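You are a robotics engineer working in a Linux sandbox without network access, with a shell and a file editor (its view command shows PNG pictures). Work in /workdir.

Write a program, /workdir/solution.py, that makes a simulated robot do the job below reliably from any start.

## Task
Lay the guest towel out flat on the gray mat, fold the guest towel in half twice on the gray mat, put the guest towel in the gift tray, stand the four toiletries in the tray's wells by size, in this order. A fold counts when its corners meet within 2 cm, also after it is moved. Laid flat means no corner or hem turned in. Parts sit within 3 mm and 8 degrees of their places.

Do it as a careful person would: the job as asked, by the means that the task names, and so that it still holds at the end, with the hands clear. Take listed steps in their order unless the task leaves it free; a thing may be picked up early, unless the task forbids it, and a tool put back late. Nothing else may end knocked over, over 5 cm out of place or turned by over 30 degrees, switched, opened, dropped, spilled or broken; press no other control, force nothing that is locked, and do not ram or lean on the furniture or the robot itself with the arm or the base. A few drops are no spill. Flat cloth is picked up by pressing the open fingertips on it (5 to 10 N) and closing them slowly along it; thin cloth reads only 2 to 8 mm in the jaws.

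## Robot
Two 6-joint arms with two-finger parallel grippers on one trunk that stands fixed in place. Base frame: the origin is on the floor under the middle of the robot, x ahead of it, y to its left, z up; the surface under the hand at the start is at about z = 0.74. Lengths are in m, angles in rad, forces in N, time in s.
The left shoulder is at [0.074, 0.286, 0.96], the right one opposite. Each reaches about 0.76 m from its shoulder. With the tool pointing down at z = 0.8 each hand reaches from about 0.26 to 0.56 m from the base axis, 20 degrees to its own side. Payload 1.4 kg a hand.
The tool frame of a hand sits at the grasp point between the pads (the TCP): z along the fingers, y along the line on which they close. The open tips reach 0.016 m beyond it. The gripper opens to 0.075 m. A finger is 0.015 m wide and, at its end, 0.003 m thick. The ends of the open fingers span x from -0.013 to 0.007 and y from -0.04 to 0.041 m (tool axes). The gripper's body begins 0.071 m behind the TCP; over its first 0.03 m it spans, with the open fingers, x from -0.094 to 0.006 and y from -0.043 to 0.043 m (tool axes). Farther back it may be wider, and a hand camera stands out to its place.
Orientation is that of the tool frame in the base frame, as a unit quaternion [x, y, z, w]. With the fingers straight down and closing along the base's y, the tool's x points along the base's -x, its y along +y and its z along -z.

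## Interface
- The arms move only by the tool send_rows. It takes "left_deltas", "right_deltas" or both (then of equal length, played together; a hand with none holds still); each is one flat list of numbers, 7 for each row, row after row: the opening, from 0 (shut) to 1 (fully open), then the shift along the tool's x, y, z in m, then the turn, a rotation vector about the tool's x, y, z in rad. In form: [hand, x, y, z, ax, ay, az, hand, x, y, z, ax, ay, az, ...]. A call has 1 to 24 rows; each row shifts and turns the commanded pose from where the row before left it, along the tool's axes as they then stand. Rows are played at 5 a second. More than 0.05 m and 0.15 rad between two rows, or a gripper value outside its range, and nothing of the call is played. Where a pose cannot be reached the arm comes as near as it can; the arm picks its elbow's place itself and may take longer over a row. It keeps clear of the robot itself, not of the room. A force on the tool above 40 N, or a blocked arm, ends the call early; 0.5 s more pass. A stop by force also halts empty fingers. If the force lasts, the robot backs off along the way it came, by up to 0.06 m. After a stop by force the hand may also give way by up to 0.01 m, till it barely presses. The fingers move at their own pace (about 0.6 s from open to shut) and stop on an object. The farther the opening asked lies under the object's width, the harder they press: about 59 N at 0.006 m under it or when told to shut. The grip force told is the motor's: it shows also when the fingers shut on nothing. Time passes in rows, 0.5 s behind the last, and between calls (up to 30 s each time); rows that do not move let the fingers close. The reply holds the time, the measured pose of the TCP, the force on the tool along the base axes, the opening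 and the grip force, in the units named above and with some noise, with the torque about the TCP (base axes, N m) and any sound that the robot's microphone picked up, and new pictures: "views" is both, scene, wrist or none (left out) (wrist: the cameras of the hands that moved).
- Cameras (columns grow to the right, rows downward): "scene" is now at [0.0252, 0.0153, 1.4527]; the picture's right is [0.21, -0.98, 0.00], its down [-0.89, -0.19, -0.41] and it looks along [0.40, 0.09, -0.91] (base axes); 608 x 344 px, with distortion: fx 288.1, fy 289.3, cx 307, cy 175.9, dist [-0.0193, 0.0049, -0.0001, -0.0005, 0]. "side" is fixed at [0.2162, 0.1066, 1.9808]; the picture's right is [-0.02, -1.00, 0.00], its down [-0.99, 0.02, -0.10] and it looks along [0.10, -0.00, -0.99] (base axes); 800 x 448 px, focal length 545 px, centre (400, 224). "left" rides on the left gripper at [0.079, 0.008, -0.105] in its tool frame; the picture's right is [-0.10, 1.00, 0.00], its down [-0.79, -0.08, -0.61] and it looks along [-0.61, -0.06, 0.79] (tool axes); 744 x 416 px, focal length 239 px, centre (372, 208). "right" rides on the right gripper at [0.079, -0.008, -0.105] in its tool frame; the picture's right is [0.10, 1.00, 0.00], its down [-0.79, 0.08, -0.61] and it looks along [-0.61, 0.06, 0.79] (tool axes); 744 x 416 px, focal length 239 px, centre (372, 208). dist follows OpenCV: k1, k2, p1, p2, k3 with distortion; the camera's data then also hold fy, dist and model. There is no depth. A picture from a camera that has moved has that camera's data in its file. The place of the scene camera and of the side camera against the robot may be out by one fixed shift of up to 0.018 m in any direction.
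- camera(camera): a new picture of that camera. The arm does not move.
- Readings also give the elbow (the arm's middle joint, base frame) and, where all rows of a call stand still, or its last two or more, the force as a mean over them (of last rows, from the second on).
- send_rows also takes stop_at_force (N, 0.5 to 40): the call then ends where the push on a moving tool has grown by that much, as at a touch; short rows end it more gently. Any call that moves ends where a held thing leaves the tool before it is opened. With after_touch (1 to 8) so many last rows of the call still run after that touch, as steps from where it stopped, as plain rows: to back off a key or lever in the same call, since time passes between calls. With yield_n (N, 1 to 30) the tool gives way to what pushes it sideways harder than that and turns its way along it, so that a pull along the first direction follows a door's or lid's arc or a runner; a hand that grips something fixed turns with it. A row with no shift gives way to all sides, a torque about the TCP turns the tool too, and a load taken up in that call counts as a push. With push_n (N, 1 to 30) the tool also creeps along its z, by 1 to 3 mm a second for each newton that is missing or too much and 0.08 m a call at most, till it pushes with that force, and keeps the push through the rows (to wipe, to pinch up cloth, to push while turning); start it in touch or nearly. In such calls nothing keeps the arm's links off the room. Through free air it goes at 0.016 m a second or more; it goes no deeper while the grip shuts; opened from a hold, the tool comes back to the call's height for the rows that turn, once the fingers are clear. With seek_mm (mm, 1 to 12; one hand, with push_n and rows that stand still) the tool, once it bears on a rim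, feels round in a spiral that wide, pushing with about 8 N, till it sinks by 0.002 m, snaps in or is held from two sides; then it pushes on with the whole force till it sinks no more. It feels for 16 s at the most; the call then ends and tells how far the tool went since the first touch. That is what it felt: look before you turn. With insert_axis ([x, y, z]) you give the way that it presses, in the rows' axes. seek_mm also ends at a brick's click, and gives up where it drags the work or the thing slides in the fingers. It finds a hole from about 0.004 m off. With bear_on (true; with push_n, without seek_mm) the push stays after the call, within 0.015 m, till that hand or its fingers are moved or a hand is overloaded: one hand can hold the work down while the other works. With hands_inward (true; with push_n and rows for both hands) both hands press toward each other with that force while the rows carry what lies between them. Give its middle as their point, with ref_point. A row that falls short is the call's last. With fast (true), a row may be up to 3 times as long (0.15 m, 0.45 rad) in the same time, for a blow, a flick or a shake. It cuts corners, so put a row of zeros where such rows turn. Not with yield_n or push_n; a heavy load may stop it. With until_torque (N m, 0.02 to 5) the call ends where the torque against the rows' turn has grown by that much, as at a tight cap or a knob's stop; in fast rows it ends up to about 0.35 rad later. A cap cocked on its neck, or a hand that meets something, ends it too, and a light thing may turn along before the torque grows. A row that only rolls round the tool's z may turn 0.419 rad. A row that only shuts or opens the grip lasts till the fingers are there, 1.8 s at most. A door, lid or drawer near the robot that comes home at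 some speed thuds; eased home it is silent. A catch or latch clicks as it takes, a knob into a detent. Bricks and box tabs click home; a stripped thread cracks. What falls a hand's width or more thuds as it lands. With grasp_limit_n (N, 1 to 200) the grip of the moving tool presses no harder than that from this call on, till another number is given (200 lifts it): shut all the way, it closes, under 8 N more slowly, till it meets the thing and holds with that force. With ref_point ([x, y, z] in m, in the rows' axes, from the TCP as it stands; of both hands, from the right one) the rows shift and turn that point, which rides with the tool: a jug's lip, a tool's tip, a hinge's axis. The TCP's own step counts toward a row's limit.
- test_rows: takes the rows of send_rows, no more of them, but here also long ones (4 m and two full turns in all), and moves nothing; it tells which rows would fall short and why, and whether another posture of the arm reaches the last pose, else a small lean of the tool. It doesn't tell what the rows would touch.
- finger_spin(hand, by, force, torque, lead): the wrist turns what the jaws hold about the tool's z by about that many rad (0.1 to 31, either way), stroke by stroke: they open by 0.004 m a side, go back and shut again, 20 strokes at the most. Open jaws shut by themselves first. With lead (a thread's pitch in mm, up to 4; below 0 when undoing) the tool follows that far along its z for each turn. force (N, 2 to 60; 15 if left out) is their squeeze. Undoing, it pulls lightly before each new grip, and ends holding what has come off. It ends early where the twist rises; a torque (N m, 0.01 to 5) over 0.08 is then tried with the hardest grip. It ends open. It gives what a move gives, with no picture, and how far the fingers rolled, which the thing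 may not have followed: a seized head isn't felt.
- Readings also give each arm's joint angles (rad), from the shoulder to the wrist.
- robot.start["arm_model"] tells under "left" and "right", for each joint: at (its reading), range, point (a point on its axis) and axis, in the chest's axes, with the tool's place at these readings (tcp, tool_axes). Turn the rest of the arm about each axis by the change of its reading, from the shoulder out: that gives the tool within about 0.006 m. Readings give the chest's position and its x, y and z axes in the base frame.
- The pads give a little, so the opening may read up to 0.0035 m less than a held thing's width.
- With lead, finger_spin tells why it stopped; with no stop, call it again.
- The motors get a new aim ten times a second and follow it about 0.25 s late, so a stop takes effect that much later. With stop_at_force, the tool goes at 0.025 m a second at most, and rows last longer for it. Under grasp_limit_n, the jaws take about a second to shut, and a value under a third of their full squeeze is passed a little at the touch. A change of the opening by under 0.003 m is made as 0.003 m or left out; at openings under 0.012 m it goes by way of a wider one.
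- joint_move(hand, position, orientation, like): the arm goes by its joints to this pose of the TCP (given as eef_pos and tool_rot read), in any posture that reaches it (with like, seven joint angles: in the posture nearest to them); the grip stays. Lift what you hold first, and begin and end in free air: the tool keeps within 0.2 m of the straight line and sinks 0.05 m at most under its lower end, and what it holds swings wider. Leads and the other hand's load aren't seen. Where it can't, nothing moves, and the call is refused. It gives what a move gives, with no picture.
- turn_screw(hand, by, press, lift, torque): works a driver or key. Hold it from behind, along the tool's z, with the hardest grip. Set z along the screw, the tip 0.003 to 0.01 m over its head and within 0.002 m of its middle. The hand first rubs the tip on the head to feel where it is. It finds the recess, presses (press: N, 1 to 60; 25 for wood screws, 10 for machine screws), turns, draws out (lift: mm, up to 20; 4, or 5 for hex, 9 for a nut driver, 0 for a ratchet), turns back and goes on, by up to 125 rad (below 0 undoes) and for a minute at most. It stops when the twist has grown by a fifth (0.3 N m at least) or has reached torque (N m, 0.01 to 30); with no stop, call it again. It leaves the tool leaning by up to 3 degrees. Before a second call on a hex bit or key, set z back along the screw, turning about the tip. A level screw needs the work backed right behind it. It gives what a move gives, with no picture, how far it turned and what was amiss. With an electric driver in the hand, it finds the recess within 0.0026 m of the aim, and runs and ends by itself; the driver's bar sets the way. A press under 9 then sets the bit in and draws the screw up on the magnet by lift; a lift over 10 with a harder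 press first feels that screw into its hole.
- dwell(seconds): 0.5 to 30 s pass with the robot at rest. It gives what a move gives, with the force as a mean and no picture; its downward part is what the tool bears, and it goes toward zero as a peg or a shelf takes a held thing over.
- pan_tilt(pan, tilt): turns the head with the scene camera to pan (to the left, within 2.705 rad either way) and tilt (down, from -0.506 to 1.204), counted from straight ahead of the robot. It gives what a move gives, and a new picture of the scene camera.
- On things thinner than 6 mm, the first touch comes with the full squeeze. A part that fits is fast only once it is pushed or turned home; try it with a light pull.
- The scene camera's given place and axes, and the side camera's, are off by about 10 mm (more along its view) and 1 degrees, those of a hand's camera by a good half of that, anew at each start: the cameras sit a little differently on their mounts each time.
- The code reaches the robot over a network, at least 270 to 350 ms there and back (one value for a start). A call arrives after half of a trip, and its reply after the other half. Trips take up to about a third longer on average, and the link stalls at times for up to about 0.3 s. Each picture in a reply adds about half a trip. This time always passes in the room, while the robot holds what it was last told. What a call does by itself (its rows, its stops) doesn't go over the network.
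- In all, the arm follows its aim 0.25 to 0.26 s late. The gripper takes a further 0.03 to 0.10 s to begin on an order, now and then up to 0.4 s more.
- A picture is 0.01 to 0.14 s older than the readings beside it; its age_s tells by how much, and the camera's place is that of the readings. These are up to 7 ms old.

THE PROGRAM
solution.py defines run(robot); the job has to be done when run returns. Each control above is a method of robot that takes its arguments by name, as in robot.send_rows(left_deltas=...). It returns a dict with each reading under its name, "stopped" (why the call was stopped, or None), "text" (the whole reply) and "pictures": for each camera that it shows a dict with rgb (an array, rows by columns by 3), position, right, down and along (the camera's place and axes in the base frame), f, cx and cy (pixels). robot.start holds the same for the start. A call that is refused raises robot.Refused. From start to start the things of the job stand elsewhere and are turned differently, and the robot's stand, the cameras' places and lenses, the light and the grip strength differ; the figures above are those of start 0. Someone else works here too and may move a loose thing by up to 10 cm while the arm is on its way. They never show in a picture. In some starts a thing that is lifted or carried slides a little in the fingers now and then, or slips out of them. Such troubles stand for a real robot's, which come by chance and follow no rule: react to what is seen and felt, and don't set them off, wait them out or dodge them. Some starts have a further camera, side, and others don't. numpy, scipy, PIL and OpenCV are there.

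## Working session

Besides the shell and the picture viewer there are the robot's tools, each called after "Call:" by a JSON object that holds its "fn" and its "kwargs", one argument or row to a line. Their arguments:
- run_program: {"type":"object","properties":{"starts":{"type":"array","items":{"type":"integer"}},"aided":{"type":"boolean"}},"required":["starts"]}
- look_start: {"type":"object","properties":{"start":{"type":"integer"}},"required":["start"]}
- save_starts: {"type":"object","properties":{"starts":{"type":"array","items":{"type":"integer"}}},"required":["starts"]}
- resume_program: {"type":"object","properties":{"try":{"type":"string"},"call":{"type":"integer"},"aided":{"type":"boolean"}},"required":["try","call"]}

Start 0 reads:
time_s: 0.0
left_eef_pos: [0.2723, 0.038, 0.9687]
left_tool_rot: [0.004, 1.0, -0.001, 0.005]
left_ft_force: [-0.9, 0.9, 0.1]
left_torque: [0.0, 0.0, 0.01]
left_grip_width: 0.075
left_finger_force: 0.0
left_joint angles: [0.799, 0.358, 0.0, 1.447, 1.33, 1.576, 0.791]
left_elbow: [0.1378, 0.219, 1.2069]
right_eef_pos: [0.2968, -0.2606, 0.9683]
right_tool_rot: [-0.004, 1.0, 0.004, 0.003]
right_ft_force: [-0.4, 0.2, 0.2]
right_torque: [0.01, 0.0, 0.0]
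right_grip_width: 0.075
right_finger_force: 0.0
right_joint angles: [0.134, 0.04, 0.0, 1.831, 1.265, 1.562, 0.126]
right_elbow: [0.0899, -0.2963, 1.2242]
chest position: [0.0001, -0.0001, 0.96]
chest axes: [[1.0, 0.0, 0.0], [0.0, 1.0, 0.0], [0.0, 0.0, 1.0]]
head pan, tilt: [0.211, 1.152]
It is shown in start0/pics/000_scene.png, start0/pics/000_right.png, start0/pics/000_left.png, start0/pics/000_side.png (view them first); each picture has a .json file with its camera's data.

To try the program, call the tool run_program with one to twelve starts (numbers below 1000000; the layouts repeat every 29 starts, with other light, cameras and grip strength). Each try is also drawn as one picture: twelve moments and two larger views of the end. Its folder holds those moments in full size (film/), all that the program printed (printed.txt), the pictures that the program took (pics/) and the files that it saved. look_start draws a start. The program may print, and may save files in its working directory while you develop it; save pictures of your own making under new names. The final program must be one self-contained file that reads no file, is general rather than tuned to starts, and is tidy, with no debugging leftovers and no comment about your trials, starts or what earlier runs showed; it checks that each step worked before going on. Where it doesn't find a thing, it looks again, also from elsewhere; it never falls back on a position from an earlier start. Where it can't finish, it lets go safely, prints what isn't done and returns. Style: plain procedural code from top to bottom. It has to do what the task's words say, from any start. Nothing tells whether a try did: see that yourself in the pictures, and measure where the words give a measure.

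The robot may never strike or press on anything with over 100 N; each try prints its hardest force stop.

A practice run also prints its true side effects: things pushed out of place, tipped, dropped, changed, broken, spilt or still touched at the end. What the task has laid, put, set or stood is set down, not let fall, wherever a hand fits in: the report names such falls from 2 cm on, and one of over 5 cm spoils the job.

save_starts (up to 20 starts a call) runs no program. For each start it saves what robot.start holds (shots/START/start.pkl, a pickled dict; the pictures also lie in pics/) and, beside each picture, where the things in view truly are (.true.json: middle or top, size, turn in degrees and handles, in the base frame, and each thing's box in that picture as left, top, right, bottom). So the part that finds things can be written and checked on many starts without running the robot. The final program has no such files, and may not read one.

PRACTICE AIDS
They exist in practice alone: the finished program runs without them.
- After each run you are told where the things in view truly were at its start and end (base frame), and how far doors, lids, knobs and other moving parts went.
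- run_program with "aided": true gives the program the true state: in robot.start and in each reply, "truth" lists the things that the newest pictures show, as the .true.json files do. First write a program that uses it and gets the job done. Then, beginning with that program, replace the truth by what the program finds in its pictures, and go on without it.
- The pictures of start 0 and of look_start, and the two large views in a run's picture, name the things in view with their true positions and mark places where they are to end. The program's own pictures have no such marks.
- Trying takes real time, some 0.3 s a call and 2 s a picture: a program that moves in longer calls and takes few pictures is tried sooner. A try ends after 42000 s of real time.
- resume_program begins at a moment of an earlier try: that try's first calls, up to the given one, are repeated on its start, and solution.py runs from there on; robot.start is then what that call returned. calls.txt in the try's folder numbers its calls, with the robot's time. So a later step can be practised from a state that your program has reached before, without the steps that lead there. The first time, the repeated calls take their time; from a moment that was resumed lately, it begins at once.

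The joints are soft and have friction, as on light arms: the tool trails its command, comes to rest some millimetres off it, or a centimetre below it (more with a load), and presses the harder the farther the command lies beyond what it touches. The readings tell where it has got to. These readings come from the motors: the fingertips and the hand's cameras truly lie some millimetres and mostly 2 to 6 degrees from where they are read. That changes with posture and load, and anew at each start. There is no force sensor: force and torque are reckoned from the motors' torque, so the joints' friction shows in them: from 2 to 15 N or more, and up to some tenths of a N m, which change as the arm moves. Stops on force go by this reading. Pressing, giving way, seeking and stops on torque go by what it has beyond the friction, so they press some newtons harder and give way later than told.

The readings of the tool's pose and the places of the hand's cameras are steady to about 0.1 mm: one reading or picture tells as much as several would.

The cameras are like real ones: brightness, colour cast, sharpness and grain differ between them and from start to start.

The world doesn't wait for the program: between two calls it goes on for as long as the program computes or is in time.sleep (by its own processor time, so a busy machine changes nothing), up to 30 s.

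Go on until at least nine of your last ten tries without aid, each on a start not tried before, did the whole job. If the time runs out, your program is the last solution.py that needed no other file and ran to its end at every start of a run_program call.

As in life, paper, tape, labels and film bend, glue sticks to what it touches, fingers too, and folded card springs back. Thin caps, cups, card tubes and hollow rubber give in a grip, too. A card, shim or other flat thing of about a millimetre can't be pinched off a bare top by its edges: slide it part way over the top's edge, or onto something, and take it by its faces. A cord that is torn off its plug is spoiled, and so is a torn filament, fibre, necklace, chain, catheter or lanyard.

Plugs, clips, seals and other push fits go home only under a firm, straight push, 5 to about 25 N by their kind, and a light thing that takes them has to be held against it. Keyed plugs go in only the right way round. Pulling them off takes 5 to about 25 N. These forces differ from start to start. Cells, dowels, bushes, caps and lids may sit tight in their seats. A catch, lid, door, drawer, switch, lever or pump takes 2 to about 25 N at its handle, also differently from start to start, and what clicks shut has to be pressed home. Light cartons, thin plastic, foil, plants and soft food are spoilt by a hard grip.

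```bash
cd /workdir; ls -laR . | head -50; cat start0/pics/*.json; nproc; free -g; python3 -c "import sys, numpy, scipy, cv2; print(sys.version, numpy.__version__, scipy.__version__, cv2.__version__)"
```

```text
.:
total 16
drwxr-xr-x  4 agent agent 4096 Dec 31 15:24 .
drwxr-xr-x 22 root  root  4096 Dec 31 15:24 ..
drwxr-xr-x  2 agent agent 4096 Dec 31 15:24 pics
drwxr-xr-x  3 agent agent 4096 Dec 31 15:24 start0

./pics:
total 8
drwxr-xr-x 2 agent agent 4096 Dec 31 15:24 .
drwxr-xr-x 4 agent agent 4096 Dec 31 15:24 ..

./start0:
total 12
drwxr-xr-x 3 agent agent 4096 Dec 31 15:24 .
drwxr-xr-x 4 agent agent 4096 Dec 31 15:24 ..
drwxr-xr-x 2 agent agent 4096 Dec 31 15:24 pics

./start0/pics:
total 1488
drwxr-xr-x 2 agent agent   4096 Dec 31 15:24 .
drwxr-xr-x 3 agent agent   4096 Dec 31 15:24 ..
-rw-r--r-- 1 agent agent    200 Jan  1  1970 000_left.json
-rw-r--r-- 1 agent agent 340311 Jan  1  1970 000_left.png
-rw-r--r-- 1 agent agent    199 Jan  1  1970 000_right.json
-rw-r--r-- 1 agent agent 422521 Jan  1  1970 000_right.png
-rw-r--r-- 1 agent agent    278 Jan  1  1970 000_scene.json
-rw-r--r-- 1 agent agent 330275 Jan  1  1970 000_scene.png
-rw-r--r-- 1 agent agent    197 Jan  1  1970 000_side.json
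-rw-r--r-- 1 agent agent 394701 Jan  1  1970 000_side.png
{"position": [0.1922, 0.0477, 1.0727], "right": [0.1066, 0.9943, -0.0005], "down": [0.7799, -0.0833, 0.6203], "along": [0.6167, -0.0665, -0.7843], "f": 238.9, "cx": 372.0, "cy": 208.0, "age_s": 0.076}{"position": [0.2173, -0.2694, 1.0726], "right": [-0.1052, 0.9945, 0.0093], "down": [0.7835, 0.0772, 0.6167], "along": [0.6125, 0.0721, -0.7872], "f": 238.9, "cx": 372.0, "cy": 208.0, "age_s": 0.086}{"position": [0.0252, 0.0153, 1.4527], "right": [0.2095, -0.9778, 0.0], "down": [-0.8933, -0.1914, -0.4066], "along": [0.3976, 0.0852, -0.9136], "f": 288.1, "cx": 307.0, "cy": 175.9, "fy": 289.3, "dist": [-0.0193, 0.0049, -0.0001, -0.0005, 0], "model": "radial", "age_s": 0.078}{"position": [0.2162, 0.1066, 1.9808], "right": [-0.0241, -0.9997, 0.0], "down": [-0.9943, 0.024, -0.1036], "along": [0.1035, -0.0025, -0.9946], "f": 544.6, "cx": 400.0, "cy": 224.0, "age_s": 0.08}2
               total        used        free      shared  buff/cache   available
Mem:               3           0           3           0           0           3
Swap:              0           0           0
3.13.15 (main, Aug  5 2026, 12:25:43) [GCC 15.3.0] 2.3.5 1.16.1 4.12.0
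```

View /workdir/start0/pics/000_scene.png

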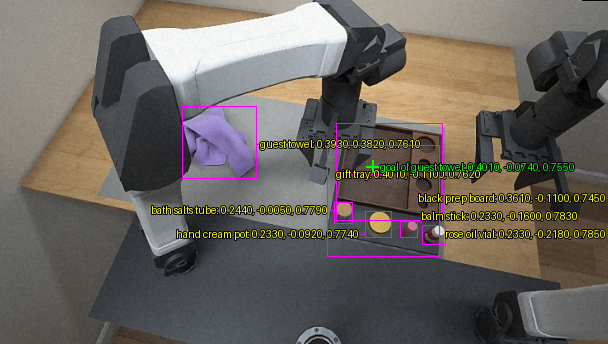

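View /workdir/start0/pics/000_side.png

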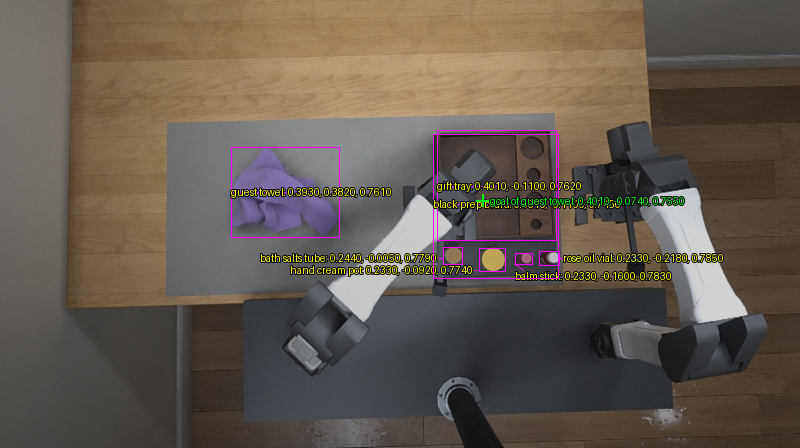

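View /workdir/start0/pics/000_left.png

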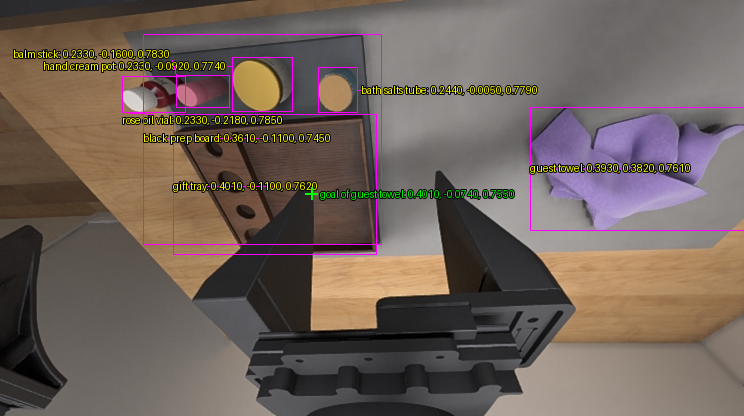

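View /workdir/start0/pics/000_right.png

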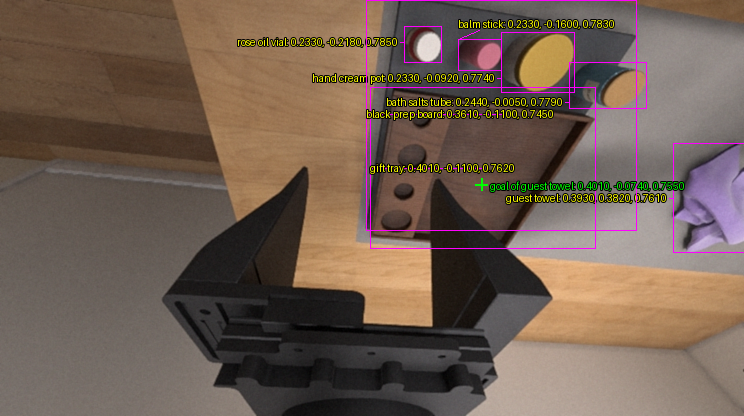

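Call:
{"fn": "save_starts", "kwargs": {
  "starts": [0,1,2,3,4,5,6,7,8,9,10,11,12,13,14,15,16,17,18,19]
}}

```text
shots/0: start.pkl, pics/000_scene.true.json, pics/000_right.true.json, pics/000_left.true.json, pics/000_side.true.json
shots/1: start.pkl, pics/000_scene.true.json, pics/000_right.true.json, pics/000_left.true.json, pics/000_side.true.json
shots/2: start.pkl, pics/000_scene.true.json, pics/000_right.true.json, pics/000_left.true.json, pics/000_side.true.json
shots/3: start.pkl, pics/000_scene.true.json, pics/000_right.true.json, pics/000_left.true.json, pics/000_side.true.json
shots/4: start.pkl, pics/000_scene.true.json, pics/000_right.true.json, pics/000_left.true.json, pics/000_side.true.json
shots/5: start.pkl, pics/000_scene.true.json, pics/000_right.true.json, pics/000_left.true.json, pics/000_side.true.json
shots/6: start.pkl, pics/000_scene.true.json, pics/000_right.true.json, pics/000_left.true.json, pics/000_side.true.json
shots/7: start.pkl, pics/000_scene.true.json, pics/000_right.true.json, pics/000_left.true.json, pics/000_side.true.json
shots/8: start.pkl, pics/000_scene.true.json, pics/000_right.true.json, pics/000_left.true.json, pics/000_side.true.json
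shots/9: start.pkl, pics/000_scene.true.json, pics/000_right.true.json, pics/000_left.true.json, pics/000_side.true.json
shots/10: start.pkl, pics/000_scene.true.json, pics/000_right.true.json, pics/000_left.true.json, pics/000_side.true.json
shots/11: start.pkl, pics/000_scene.true.json, pics/000_right.true.json, pics/000_left.true.json, pics/000_side.true.json
shots/12: start.pkl, pics/000_scene.true.json, pics/000_right.true.json, pics/000_left.true.json, pics/000_side.true.json
shots/13: start.pkl, pics/000_scene.true.json, pics/000_right.true.json, pics/000_left.true.json, pics/000_side.true.json
shots/14: start.pkl, pics/000_scene.true.json, pics/000_right.true.json, pics/000_left.true.json, pics/000_side.true.json
shots/15: start.pkl, pics/000_scene.true.json, pics/000_right.true.json, pics/000_left.true.json, pics/000_side.true.json
shots/16: start.pkl, pics/000_scene.true.json, pics/000_right.true.json, pics/000_left.true.json, pics/000_side.true.json
shots/17: start.pkl, pics/000_scene.true.json, pics/000_right.true.json, pics/000_left.true.json, pics/000_side.true.json
shots/18: start.pkl, pics/000_scene.true.json, pics/000_right.true.json, pics/000_left.true.json, pics/000_side.true.json
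shots/19: start.pkl, pics/000_scene.true.json, pics/000_right.true.json, pics/000_left.true.json, pics/000_side.true.json
```

Call:
{"fn": "save_starts", "kwargs": {
  "starts": [20,21,22,23,24,25,26,27,28,29,30,31,32,33,34,35,36,37,38,39]
}}

```text
shots/20: start.pkl, pics/000_scene.true.json, pics/000_right.true.json, pics/000_left.true.json, pics/000_side.true.json
shots/21: start.pkl, pics/000_scene.true.json, pics/000_right.true.json, pics/000_left.true.json, pics/000_side.true.json
shots/22: start.pkl, pics/000_scene.true.json, pics/000_right.true.json, pics/000_left.true.json, pics/000_side.true.json
shots/23: start.pkl, pics/000_scene.true.json, pics/000_right.true.json, pics/000_left.true.json, pics/000_side.true.json
shots/24: start.pkl, pics/000_scene.true.json, pics/000_right.true.json, pics/000_left.true.json, pics/000_side.true.json
shots/25: start.pkl, pics/000_scene.true.json, pics/000_right.true.json, pics/000_left.true.json, pics/000_side.true.json
shots/26: start.pkl, pics/000_scene.true.json, pics/000_right.true.json, pics/000_left.true.json, pics/000_side.true.json
shots/27: start.pkl, pics/000_scene.true.json, pics/000_right.true.json, pics/000_left.true.json, pics/000_side.true.json
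shots/28: start.pkl, pics/000_scene.true.json, pics/000_right.true.json, pics/000_left.true.json, pics/000_side.true.json
shots/29: start.pkl, pics/000_scene.true.json, pics/000_right.true.json, pics/000_left.true.json, pics/000_side.true.json
shots/30: start.pkl, pics/000_scene.true.json, pics/000_right.true.json, pics/000_left.true.json, pics/000_side.true.json
shots/31: start.pkl, pics/000_scene.true.json, pics/000_right.true.json, pics/000_left.true.json, pics/000_side.true.json
shots/32: start.pkl, pics/000_scene.true.json, pics/000_right.true.json, pics/000_left.true.json, pics/000_side.true.json
shots/33: start.pkl, pics/000_scene.true.json, pics/000_right.true.json, pics/000_left.true.json, pics/000_side.true.json
shots/34: start.pkl, pics/000_scene.true.json, pics/000_right.true.json, pics/000_left.true.json, pics/000_side.true.json
shots/35: start.pkl, pics/000_scene.true.json, pics/000_right.true.json, pics/000_left.true.json, pics/000_side.true.json
shots/36: start.pkl, pics/000_scene.true.json, pics/000_right.true.json, pics/000_left.true.json, pics/000_side.true.json
shots/37: start.pkl, pics/000_scene.true.json, pics/000_right.true.json, pics/000_left.true.json, pics/000_side.true.json
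shots/38: start.pkl, pics/000_scene.true.json, pics/000_right.true.json, pics/000_left.true.json, pics/000_side.true.json
shots/39: start.pkl, pics/000_scene.true.json, pics/000_right.true.json, pics/000_left.true.json, pics/000_side.true.json
```

```bash
cd /workdir; ls shots/0 shots/0/pics; cat shots/0/pics/000_side.true.json; echo; python3 -c "
import pickle, numpy as np
s=pickle.load(open('shots/0/start.pkl','rb'))
def show(d,ind=0):
    for k,v in d.items():
        if isinstance(v,dict):
            print(' '*ind+k+':'); show(v,ind+2)
        elif isinstance(v,np.ndarray) and v.size>20: print(' '*ind+k,v.shape,v.dtype)
        else: print(' '*ind+k,repr(v))
show(s)
"; pip list 2>/dev/null; which gcc g++ cc
```

```text
shots/0:
pics
start.pkl

shots/0/pics:
000_left.json
000_left.png
000_left.true.json
000_right.json
000_right.png
000_right.true.json
000_scene.json
000_scene.png
000_scene.true.json
000_side.json
000_side.png
000_side.true.json
{"time_s": 0.0, "things": [{"name": "guest towel", "centre": [0.393, 0.382, 0.761], "corners": [[0.294, 0.279, 0.743], [0.34, 0.248, 0.747], [0.505, 0.407, 0.75], [0.326, 0.487, 0.763]], "top_z": 0.799, "own_corners": [[0.353, 0.488, 0.743], [0.325, 0.331, 0.743], [0.294, 0.279, 0.743], [0.407, 0.476, 0.787]], "lies_open": 0.31, "box": [231, 147, 339, 237]}, {"name": "gray mat", "top": [0.371, 0.19, 0.74], "size": [0.89, 0.39], "yaw": -90.0}, {"name": "gift tray", "top": [0.401, -0.074, 0.755], "size": [0.17, 0.23], "yaw": -90.0}, {"name": "gift tray", "centre": [0.401, -0.11, 0.762], "size": [0.254, 0.24, 0.024], "yaw": -90.0, "tilt": 0, "foot_top_z": [0.75, 0.774], "box": [437, 130, 556, 240]}, {"name": "hand cream pot", "centre": [0.233, -0.092, 0.774], "size": [0.051, 0.051, 0.047], "yaw": -90.0, "tilt": 0, "foot_top_z":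 [0.75, 0.797], "box": [479, 248, 505, 271]}, {"name": "rose oil vial", "centre": [0.233, -0.218, 0.785], "size": [0.029, 0.029, 0.07], "yaw": -90.0, "tilt": 0, "foot_top_z": [0.75, 0.82], "box": [539, 251, 559, 265]}, {"name": "bath salts tube", "centre": [0.244, -0.005, 0.779], "size": [0.037, 0.037, 0.058], "yaw": 74.0, "tilt": 0, "foot_top_z": [0.75, 0.808], "box": [443, 247, 462, 264]}, {"name": "balm stick", "centre": [0.233, -0.16, 0.783], "size": [0.022, 0.022, 0.066], "yaw": -90.0, "tilt": 0, "foot_top_z": [0.75, 0.816], "box": [515, 253, 532, 264]}, {"name": "black prep board", "centre": [0.361, -0.11, 0.745], "size": [0.27, 0.33, 0.01], "yaw": -90.0, "tilt": 0, "foot_top_z": [0.74, 0.75], "box": [433, 134, 558, 278]}]}
stopped None
text 'time_s: 0.0\nleft_eef_pos: [0.2723, 0.038, 0.9687]\nleft_tool_rot: [0.004, 1.0, -0.001, 0.005]\nleft_ft_force: [-0.9, 0.9, 0.1]\nleft_torque: [0.0, 0.0, 0.01]\nleft_grip_width: 0.075\nleft_finger_force: 0.0\nleft_joint angles: [0.799, 0.358, 0.0, 1.447, 1.33, 1.576, 0.791]\nleft_elbow: [0.1378, 0.219, 1.2069]\nright_eef_pos: [0.2968, -0.2606, 0.9683]\nright_tool_rot: [-0.004, 1.0, 0.004, 0.003]\nright_ft_force: [-0.4, 0.2, 0.2]\nright_torque: [0.01, 0.0, 0.0]\nright_grip_width: 0.075\nright_finger_force: 0.0\nright_joint angles: [0.134, 0.04, 0.0, 1.831, 1.265, 1.562, 0.126]\nright_elbow: [0.0899, -0.2963, 1.2242]\nchest position: [0.0001, -0.0001, 0.96]\nchest axes: [[1.0, 0.0, 0.0], [0.0, 1.0, 0.0], [0.0, 0.0, 1.0]]\nhead pan, tilt: [0.211, 1.152]'
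time_s 0.0
left_eef_pos [0.2723, 0.038, 0.9687]
left_tool_rot [0.004, 1.0, -0.001, 0.005]
left_ft_force [-0.9, 0.9, 0.1]
left_torque [0.0, 0.0, 0.01]
left_grip_width 0.075
left_finger_force 0.0
left_joint angles [0.799, 0.358, 0.0, 1.447, 1.33, 1.576, 0.791]
left_elbow [0.1378, 0.219, 1.2069]
right_eef_pos [0.2968, -0.2606, 0.9683]
right_tool_rot [-0.004, 1.0, 0.004, 0.003]
right_ft_force [-0.4, 0.2, 0.2]
right_torque [0.01, 0.0, 0.0]
right_grip_width 0.075
right_finger_force 0.0
right_joint angles [0.134, 0.04, 0.0, 1.831, 1.265, 1.562, 0.126]
right_elbow [0.0899, -0.2963, 1.2242]
chest position [0.0001, -0.0001, 0.96]
chest axes [[1.0, 0.0, 0.0], [0.0, 1.0, 0.0], [0.0, 0.0, 1.0]]
head pan, tilt [0.211, 1.152]
pictures:
  scene:
    position array([0.0252, 0.0153, 1.4527])
    right array([ 0.2095, -0.9778,  0.    ])
    down array([-0.8933, -0.1914, -0.4066])
    along array([ 0.3976,  0.0852, -0.9136])
    f 288.1
    cx 307.0
    cy 175.9
    fy 289.3
    dist array([-0.0193,  0.0049, -0.0001, -0.0005,  0.    ])
    model 'radial'
    age_s 0.078
    rgb (344, 608, 3) uint8
  right:
    position array([ 0.2173, -0.2694,  1.0726])
    right array([-0.1052,  0.9945,  0.0093])
    down array([0.7835, 0.0772, 0.6167])
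    along array([ 0.6125,  0.0721, -0.7872])
    f 238.9
    cx 372.0
    cy 208.0
    age_s 0.086
    rgb (416, 744, 3) uint8
  left:
    position array([0.1922, 0.0477, 1.0727])
    right array([ 1.066e-01,  9.943e-01, -5.000e-04])
    down array([ 0.7799, -0.0833,  0.6203])
    along array([ 0.6167, -0.0665, -0.7843])
    f 238.9
    cx 372.0
    cy 208.0
    age_s 0.076
    rgb (416, 744, 3) uint8
  side:
    position array([0.2162, 0.1066, 1.9808])
    right array([-0.0241, -0.9997,  0.    ])
    down array([-0.9943,  0.024 , -0.1036])
    along array([ 0.1035, -0.0025, -0.9946])
    f 544.6
    cx 400.0
    cy 224.0
    age_s 0.08
    rgb (448, 800, 3) uint8
arm_model:
  left:
    at [0.79954, 0.35692, 0.0, 1.44601, 1.32959, 1.57638, 0.79133]
    range [[-2.58309, 3.01942], [-1.53589, 2.05949], [0.0, 0.0], [0.03491, 3.05433], [-1.53589, 1.53589], [0.03491, 3.10669], [-2.05949, 2.05949]]
    point [[0.06, 0.3, -0.0409], [0.0739, 0.2856, 0.0], [0.0739, 0.2856, 0.0], [0.1382, 0.2195, 0.2474], [0.314, 0.0386, 0.2494], [0.3421, 0.0099, 0.1757], [0.3149, 0.0381, 0.1401]]
    axis [[0.0, 0.0, -1.0], [0.717, 0.697, 0.0], [0.0, 0.0, 0.0], [0.717, 0.697, 0.0], [0.717, 0.697, 0.0], [0.697, -0.717, 0.0089], [-0.0102, 0.0025, 0.9999]]
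    slides [False, False, False, False, False, False, False]
    tcp [0.2722, 0.0381, 0.0086]
    tool_axes [[-0.9999, 0.0081, -0.0102], [0.0082, 1.0, -0.0024], [0.0102, -0.0025, -0.9999]]
  right:
    at [0.13509, 0.03962, 0.0, 1.8305, 1.26571, 1.56259, 0.12584]
    range [[-2.58309, 3.01942], [-1.53589, 2.05949], [0.0, 0.0], [0.03491, 3.05433], [-1.53589, 1.53589], [0.03491, 3.10669], [-2.05949, 2.05949]]
    point [[0.06, -0.3, -0.0409], [0.0798, -0.2973, 0.0], [0.0798, -0.2973, 0.0], [0.0902, -0.2959, 0.2638], [0.3397, -0.2619, 0.2489], [0.3792, -0.2566, 0.1751], [0.3403, -0.2616, 0.1396]]
    axis [[0.0, 0.0, 1.0], [-0.1348, 0.9909, 0.0], [0.0, 0.0, 0.0], [-0.1348, 0.9909, 0.0], [-0.1348, 0.9909, 0.0], [-0.9909, -0.1348, -0.0058], [0.0046, 0.0089, -1.0]]
    slides [False, False, False, False, False, False, False]
    tcp [0.2969, -0.2608, 0.0084]
    tool_axes [[-0.9999, -0.0093, -0.0047], [-0.0093, 0.9999, 0.0089], [0.0046, 0.0089, -1.0]]which: no gcc in (/usr/local/sbin:/usr/local/bin:/usr/sbin:/usr/bin:/sbin:/bin)
which: no g++ in (/usr/local/sbin:/usr/local/bin:/usr/sbin:/usr/bin:/sbin:/bin)
which: no cc in (/usr/local/sbin:/usr/local/bin:/usr/sbin:/usr/bin:/sbin:/bin)
```

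```bash
cd /workdir; mkdir -p tools tmp; cat > tools/montage.py <<'E'
import sys, numpy as np
from PIL import Image, ImageDraw
def montage(files, out, cols=3, scale=1.0, crop=None, labels=None):
    ims=[]
    for i,f in enumerate(files):
        im=Image.open(f).convert('RGB') if isinstance(f,str) else Image.fromarray(f)
        if crop: im=im.crop(crop)
        if scale!=1: im=im.resize((int(im.width*scale),int(im.height*scale)),Image.LANCZOS)
        d=ImageDraw.Draw(im)
        lab=labels[i] if labels else (f if isinstance(f,str) else str(i))
        d.text((3,3),str(lab)[-40:],fill=(255,255,0))
        ims.append(im)
    w=max(i.width for i in ims); h=max(i.height for i in ims)
    rows=(len(ims)+cols-1)//cols
    M=Image.new('RGB',(w*cols,h*rows))
    for k,im in enumerate(ims): M.paste(im,((k%cols)*w,(k//cols)*h))
    M.save(out)
if __name__=='__main__':
    montage(sys.argv[4:],sys.argv[1],int(sys.argv[2]),float(sys.argv[3]))
E
python3 - <<'E'
import json,pickle
for i in range(40):
    s=pickle.load(open(f'shots/{i}/start.pkl','rb'))
    T={}
    for c in ['scene','left','right','side']:
        try: t=json.load(open(f'shots/{i}/pics/000_{c}.true.json'))
        except: continue
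        for th in t['things']:
            T[th['name']+('_top' if 'top' in th else '')]=th
    print(i,list(s['pictures']),'L',s['left_eef_pos'],'R',s['right_eef_pos'], s['pictures']['scene']['f'], s['pictures']['left']['f'], s['chest position'])
    if i<30:
      print('   ','; '.join(f"{k[:9]} {v.get('centre',v.get('top'))} {v.get('size','')} {v.get('yaw','')}" for k,v in T.items() if k in('guest towel','gray mat_top','gift tray','gift tray_top')), T['guest towel']['lies_open'])
E
python3 tools/montage.py tmp/m.png 3 0.8 $(for i in 0 1 2 3 4 5 6 7 8 9 10 11; do echo shots/$i/pics/000_side.png; done)
```

```text
0 ['scene', 'right', 'left', 'side'] L [0.2723, 0.038, 0.9687] R [0.2968, -0.2606, 0.9683] 288.1 238.9 [0.0001, -0.0001, 0.96]
    guest tow [0.393, 0.382, 0.761]  ; gray mat_ [0.371, 0.19, 0.74] [0.89, 0.39] -90.0; gift tray [0.401, -0.074, 0.755] [0.17, 0.23] -90.0; gift tray [0.401, -0.11, 0.762] [0.254, 0.24, 0.024] -90.0 0.31
1 ['scene', 'right', 'left', 'side'] L [0.2651, 0.0653, 0.9702] R [0.3002, -0.2575, 0.9696] 222.6 238.9 [-0.0, 0.0001, 0.96]
    guest tow [0.393, 0.382, 0.761]  ; gray mat_ [0.371, 0.19, 0.74] [0.89, 0.39] -90.0; gift tray [0.401, 0.048, 0.755] [0.17, 0.23] -90.0; gift tray [0.401, 0.012, 0.762] [0.254, 0.24, 0.024] -90.0 0.31
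2 ['scene', 'right', 'left', 'side'] L [0.2603, 0.0858, 1.0054] R [0.2982, -0.1504, 0.9689] 238.2 238.9 [0.0, -0.0001, 0.96]
    guest tow [0.443, 0.432, 0.761]  ; gray mat_ [0.421, 0.24, 0.74] [0.89, 0.39] -90.0; gift tray [0.454, 0.001, 0.755] [0.17, 0.23] -93.0; gift tray [0.453, -0.035, 0.762] [0.254, 0.24, 0.024] -93.0 0.31
3 ['scene', 'right', 'left', 'side'] L [0.2646, 0.0659, 1.0056] R [0.3024, -0.1422, 0.9688] 256.6 238.9 [0.0001, 0.0002, 0.9601]
    guest tow [0.443, 0.432, 0.761]  ; gray mat_ [0.421, 0.24, 0.74] [0.89, 0.39] -90.0; gift tray [0.452, -0.006, 0.755] [0.17, 0.23] -87.0; gift tray [0.454, -0.042, 0.762] [0.254, 0.24, 0.024] -87.0 0.31
4 ['scene', 'right', 'left', 'side'] L [0.3229, 0.0944, 0.9697] R [0.3342, -0.2108, 0.9696] 285.4 238.9 [-0.0001, -0.0, 0.9602]
    guest tow [0.393, 0.432, 0.761]  ; gray mat_ [0.371, 0.24, 0.74] [0.89, 0.39] -90.0; gift tray [0.389, -0.006, 0.755] [0.17, 0.23] 2.0; gift tray [0.425, -0.005, 0.762] [0.254, 0.24, 0.024] 2.0 0.31
5 ['scene', 'right', 'left', 'side'] L [0.3033, 0.141, 0.9689] R [0.3153, -0.1143, 0.9689] 213.3 238.9 [0.0002, -0.0, 0.9599]
    guest tow [0.443, 0.482, 0.761]  ; gray mat_ [0.421, 0.29, 0.74] [0.89, 0.39] -90.0; gift tray [0.447, 0.031, 0.755] [0.17, 0.23] -90.0; gift tray [0.447, -0.005, 0.762] [0.254, 0.24, 0.024] -90.0 0.31
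6 ['scene', 'right', 'left', 'side'] L [0.2618, 0.0826, 1.0124] R [0.289, -0.1668, 0.993] 236.1 238.9 [-0.0001, 0.0, 0.9599]
    guest tow [0.493, 0.432, 0.761]  ; gray mat_ [0.471, 0.24, 0.74] [0.89, 0.39] -90.0; gift tray [0.501, -0.024, 0.755] [0.17, 0.23] -90.0; gift tray [0.501, -0.06, 0.762] [0.254, 0.24, 0.024] -90.0 0.31
7 ['scene', 'right', 'left', 'side'] L [0.2716, 0.0422, 0.9688] R [0.3162, -0.2366, 1.0202] 284.3 238.9 [-0.0001, 0.0, 0.9598]
    guest tow [0.393, 0.382, 0.761]  ; gray mat_ [0.371, 0.19, 0.74] [0.89, 0.39] -90.0; gift tray [0.401, -0.074, 0.755] [0.17, 0.23] -90.0; gift tray [0.401, -0.11, 0.762] [0.254, 0.24, 0.024] -90.0 0.31
8 ['scene', 'right', 'left', 'side'] L [0.32, 0.0957, 0.9691] R [0.3051, -0.1355, 0.9687] 257.7 238.9 [-0.0, -0.0002, 0.96]
    guest tow [0.393, 0.482, 0.761]  ; gray mat_ [0.371, 0.29, 0.74] [0.89, 0.39] -90.0; gift tray [0.401, 0.026, 0.755] [0.17, 0.23] -90.0; gift tray [0.401, -0.01, 0.762] [0.254, 0.24, 0.024] -90.0 0.31
9 ['scene', 'right', 'left', 'side'] L [0.2724, 0.0302, 0.9691] R [0.3188, -0.2338, 1.0134] 224.5 238.9 [0.0001, 0.0, 0.9599]
    guest tow [0.393, 0.382, 0.761]  ; gray mat_ [0.371, 0.19, 0.74] [0.89, 0.39] -90.0; gift tray [0.401, -0.074, 0.755] [0.17, 0.23] -90.0; gift tray [0.401, -0.11, 0.762] [0.254, 0.24, 0.024] -90.0 0.31
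10 ['scene', 'right', 'left', 'side'] L [0.3222, 0.0971, 0.9698] R [0.2974, -0.1517, 1.0147] 213.3 238.9 [-0.0, 0.0, 0.9601]
    guest tow [0.393, 0.432, 0.761]  ; gray mat_ [0.371, 0.24, 0.74] [0.89, 0.39] -90.0; gift tray [0.505, 0.07, 0.755] [0.17, 0.23] 178.0; gift tray [0.469, 0.071, 0.762] [0.254, 0.24, 0.024] 178.0 0.31
11 ['scene', 'right', 'left', 'side'] L [0.2654, 0.064, 1.0116] R [0.3027, -0.1423, 0.9688] 254.8 238.9 [-0.0, 0.0001, 0.96]
    guest tow [0.493, 0.432, 0.761]  ; gray mat_ [0.471, 0.24, 0.74] [0.89, 0.39] -90.0; gift tray [0.501, -0.024, 0.755] [0.17, 0.23] -90.0; gift tray [0.501, -0.06, 0.762] [0.254, 0.24, 0.024] -90.0 0.31
12 ['scene', 'right', 'left', 'side'] L [0.3249, 0.0874, 0.9696] R [0.3351, -0.2095, 0.9697] 213.5 238.9 [-0.0002, 0.0001, 0.9601]
    guest tow [0.343, 0.382, 0.761]  ; gray mat_ [0.321, 0.19, 0.74] [0.89, 0.39] -90.0; gift tray [0.396, 0.039, 0.755] [0.17, 0.23] -83.0; gift tray [0.401, 0.004, 0.762] [0.254, 0.24, 0.024] -83.0 0.31
13 ['scene', 'right', 'left', 'side'] L [0.3236, 0.0881, 0.9685] R [0.3193, -0.2319, 1.0315] 247.0 238.9 [-0.0001, 0.0, 0.9599]
    guest tow [0.393, 0.432, 0.761]  ; gray mat_ [0.371, 0.24, 0.74] [0.89, 0.39] -90.0; gift tray [0.401, -0.024, 0.755] [0.17, 0.23] -90.0; gift tray [0.401, -0.06, 0.762] [0.254, 0.24, 0.024] -90.0 0.31
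14 ['scene', 'right', 'left', 'side'] L [0.306, 0.1358, 0.9687] R [0.316, -0.1116, 0.9687] 277.0 238.9 [0.0, 0.0001, 0.9599]
    guest tow [0.443, 0.482, 0.761]  ; gray mat_ [0.421, 0.29, 0.74] [0.89, 0.39] -90.0; gift tray [0.451, 0.026, 0.755] [0.17, 0.23] -90.0; gift tray [0.451, -0.01, 0.762] [0.254, 0.24, 0.024] -90.0 0.31
15 ['scene', 'right', 'left', 'side'] L [0.2984, 0.1495, 1.0215] R [0.3127, -0.1182, 0.9689] 243.9 238.9 [0.0001, -0.0001, 0.96]
    guest tow [0.493, 0.532, 0.761]  ; gray mat_ [0.471, 0.34, 0.74] [0.89, 0.39] -90.0; gift tray [0.501, 0.076, 0.755] [0.17, 0.23] -90.0; gift tray [0.501, 0.04, 0.762] [0.254, 0.24, 0.024] -90.0 0.31
16 ['scene', 'right', 'left', 'side'] L [0.2733, 0.0265, 0.9697] R [0.342, -0.2958, 0.9929] 239.2 238.9 [-0.0001, 0.0, 0.9599]
    guest tow [0.443, 0.332, 0.761]  ; gray mat_ [0.421, 0.14, 0.74] [0.89, 0.39] -90.0; gift tray [0.526, -0.1, 0.755] [0.17, 0.23] -178.0; gift tray [0.49, -0.101, 0.762] [0.254, 0.24, 0.024] -178.0 0.31
17 ['scene', 'right', 'left', 'side'] L [0.2576, 0.0963, 1.0157] R [0.2858, -0.1735, 0.9925] 260.2 238.9 [-0.0, 0.0001, 0.9599]
    guest tow [0.493, 0.432, 0.761]  ; gray mat_ [0.471, 0.24, 0.74] [0.89, 0.39] -90.0; gift tray [0.494, -0.022, 0.755] [0.17, 0.23] -90.0; gift tray [0.494, -0.058, 0.762] [0.254, 0.24, 0.024] -90.0 0.31
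18 ['scene', 'right', 'left', 'side'] L [0.2671, 0.0652, 0.9979] R [0.3563, -0.2327, 0.9698] 219.9 238.9 [0.0001, -0.0001, 0.9598]
    guest tow [0.493, 0.432, 0.761]  ; gray mat_ [0.471, 0.24, 0.74] [0.89, 0.39] -90.0; gift tray [0.541, 0.047, 0.755] [0.17, 0.23] -173.0; gift tray [0.506, 0.043, 0.762] [0.254, 0.24, 0.024] -173.0 0.31
19 ['scene', 'right', 'left', 'side'] L [0.3212, 0.0939, 0.9688] R [0.3039, -0.1387, 0.9688] 231.6 238.9 [-0.0001, -0.0001, 0.96]
    guest tow [0.493, 0.432, 0.761]  ; gray mat_ [0.471, 0.24, 0.74] [0.89, 0.39] -90.0; gift tray [0.494, -0.005, 0.755] [0.17, 0.23] -89.0; gift tray [0.494, -0.041, 0.762] [0.254, 0.24, 0.024] -89.0 0.31
20 ['scene', 'right', 'left', 'side'] L [0.3248, 0.0866, 0.9684] R [0.2867, -0.1718, 1.0051] 269.6 238.9 [0.0, 0.0003, 0.9599]
    guest tow [0.493, 0.432, 0.761]  ; gray mat_ [0.471, 0.24, 0.74] [0.89, 0.39] -90.0; gift tray [0.501, -0.024, 0.755] [0.17, 0.23] -90.0; gift tray [0.501, -0.06, 0.762] [0.254, 0.24, 0.024] -90.0 0.31
21 ['scene', 'right', 'left', 'side'] L [0.2624, 0.0817, 1.0047] R [0.286, -0.1719, 1.0254] 230.6 238.9 [-0.0001, 0.0, 0.96]
    guest tow [0.493, 0.432, 0.761]  ; gray mat_ [0.471, 0.24, 0.74] [0.89, 0.39] -90.0; gift tray [0.525, 0.072, 0.755] [0.17, 0.23] -103.0; gift tray [0.517, 0.037, 0.762] [0.254, 0.24, 0.024] -103.0 0.31
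22 ['scene', 'right', 'left', 'side'] L [0.2705, 0.0428, 0.9987] R [0.3391, -0.3007, 1.0025] 256.7 238.9 [0.0002, 0.0, 0.96]
    guest tow [0.443, 0.332, 0.761]  ; gray mat_ [0.421, 0.14, 0.74] [0.89, 0.39] -90.0; gift tray [0.531, -0.049, 0.755] [0.17, 0.23] -90.0; gift tray [0.531, -0.085, 0.762] [0.254, 0.24, 0.024] -90.0 0.31
23 ['scene', 'right', 'left', 'side'] L [0.2651, 0.0657, 0.969] R [0.3266, -0.2226, 0.9975] 254.0 238.9 [-0.0, 0.0001, 0.9599]
    guest tow [0.393, 0.432, 0.761]  ; gray mat_ [0.371, 0.24, 0.74] [0.89, 0.39] -90.0; gift tray [0.401, -0.024, 0.755] [0.17, 0.23] -90.0; gift tray [0.401, -0.06, 0.762] [0.254, 0.24, 0.024] -90.0 0.31
24 ['scene', 'right', 'left', 'side'] L [0.2917, 0.1627, 1.0046] R [0.2518, -0.1058, 1.0173] 216.4 238.9 [0.0, 0.0, 0.9598]
    guest tow [0.443, 0.532, 0.761]  ; gray mat_ [0.421, 0.34, 0.74] [0.89, 0.39] -90.0; gift tray [0.446, 0.089, 0.755] [0.17, 0.23] -90.0; gift tray [0.447, 0.053, 0.762] [0.254, 0.24, 0.024] -90.0 0.31
25 ['scene', 'right', 'left', 'side'] L [0.2676, 0.0614, 0.9697] R [0.3454, -0.1926, 0.9698] 221.8 238.9 [0.0, -0.0001, 0.96]
    guest tow [0.393, 0.432, 0.761]  ; gray mat_ [0.371, 0.24, 0.74] [0.89, 0.39] -90.0; gift tray [0.487, 0.047, 0.755] [0.17, 0.23] -155.0; gift tray [0.454, 0.032, 0.762] [0.254, 0.24, 0.024] -155.0 0.31
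26 ['scene', 'right', 'left', 'side'] L [0.3186, 0.1007, 0.969] R [0.3433, -0.1961, 0.9686] 295.6 238.9 [-0.0001, -0.0001, 0.9599]
    guest tow [0.443, 0.432, 0.761]  ; gray mat_ [0.421, 0.24, 0.74] [0.89, 0.39] -90.0; gift tray [0.451, -0.024, 0.755] [0.17, 0.23] -90.0; gift tray [0.451, -0.06, 0.762] [0.254, 0.24, 0.024] -90.0 0.31
27 ['scene', 'right', 'left', 'side'] L [0.3071, 0.1308, 0.9689] R [0.3426, -0.1968, 0.9688] 256.3 238.9 [-0.0, 0.0001, 0.96]
    guest tow [0.443, 0.482, 0.761]  ; gray mat_ [0.421, 0.29, 0.74] [0.89, 0.39] -90.0; gift tray [0.451, 0.026, 0.755] [0.17, 0.23] -90.0; gift tray [0.451, -0.01, 0.762] [0.254, 0.24, 0.024] -90.0 0.31
28 ['scene', 'right', 'left', 'side'] L [0.268, 0.0501, 0.97] R [0.32, -0.2316, 0.9696] 281.8 238.9 [0.0001, 0.0, 0.9601]
    guest tow [0.393, 0.432, 0.761]  ; gray mat_ [0.371, 0.24, 0.74] [0.89, 0.39] -90.0; gift tray [0.486, 0.023, 0.755] [0.17, 0.23] 168.0; gift tray [0.451, 0.03, 0.762] [0.254, 0.24, 0.024] 168.0 0.31
29 ['scene', 'right', 'left', 'side'] L [0.2726, 0.0323, 0.9688] R [0.3003, -0.2568, 0.9684] 223.5 238.9 [-0.0002, -0.0001, 0.9602]
    guest tow [0.393, 0.382, 0.761]  ; gray mat_ [0.371, 0.19, 0.74] [0.89, 0.39] -90.0; gift tray [0.401, -0.074, 0.755] [0.17, 0.23] -90.0; gift tray [0.401, -0.11, 0.762] [0.254, 0.24, 0.024] -90.0 0.31
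30 ['scene', 'right', 'left', 'side'] L [0.2672, 0.0567, 0.9942] R [0.3308, -0.2168, 0.9695] 296.1 238.9 [-0.0, -0.0001, 0.9601]
31 ['scene', 'right', 'left', 'side'] L [0.2585, 0.0874, 1.0212] R [0.3261, -0.2231, 0.9687] 242.9 238.9 [-0.0, 0.0, 0.9599]
32 ['scene', 'right', 'left', 'side'] L [0.3222, 0.0887, 0.9694] R [0.2925, -0.1614, 1.0291] 246.4 238.9 [-0.0001, -0.0, 0.9601]
33 ['scene', 'right', 'left', 'side'] L [0.2617, 0.0769, 1.0022] R [0.3502, -0.1833, 0.9695] 259.4 238.9 [0.0001, 0.0001, 0.9601]
34 ['scene', 'right', 'left', 'side'] L [0.2531, 0.1017, 1.0118] R [0.3133, -0.1163, 0.969] 235.8 238.9 [-0.0001, -0.0, 0.9601]
35 ['scene', 'right', 'left', 'side'] L [0.2667, 0.0571, 0.9691] R [0.3206, -0.2304, 0.9687] 257.1 238.9 [-0.0, -0.0001, 0.9599]
36 ['scene', 'right', 'left', 'side'] L [0.2677, 0.0541, 0.9896] R [0.3407, -0.2503, 0.9686] 261.4 238.9 [-0.0, 0.0001, 0.9598]
37 ['scene', 'right', 'left', 'side'] L [0.2605, 0.0817, 1.0156] R [0.3441, -0.1936, 0.9688] 236.3 238.9 [-0.0001, 0.0002, 0.96]
38 ['scene', 'right', 'left', 'side'] L [0.273, 0.0313, 0.9955] R [0.3055, -0.2517, 0.9683] 288.8 238.9 [0.0001, 0.0001, 0.9601]
39 ['scene', 'right', 'left', 'side'] L [0.3051, 0.136, 0.9699] R [0.2869, -0.1711, 1.0284] 252.6 238.9 [0.0001, -0.0001, 0.9599]
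```

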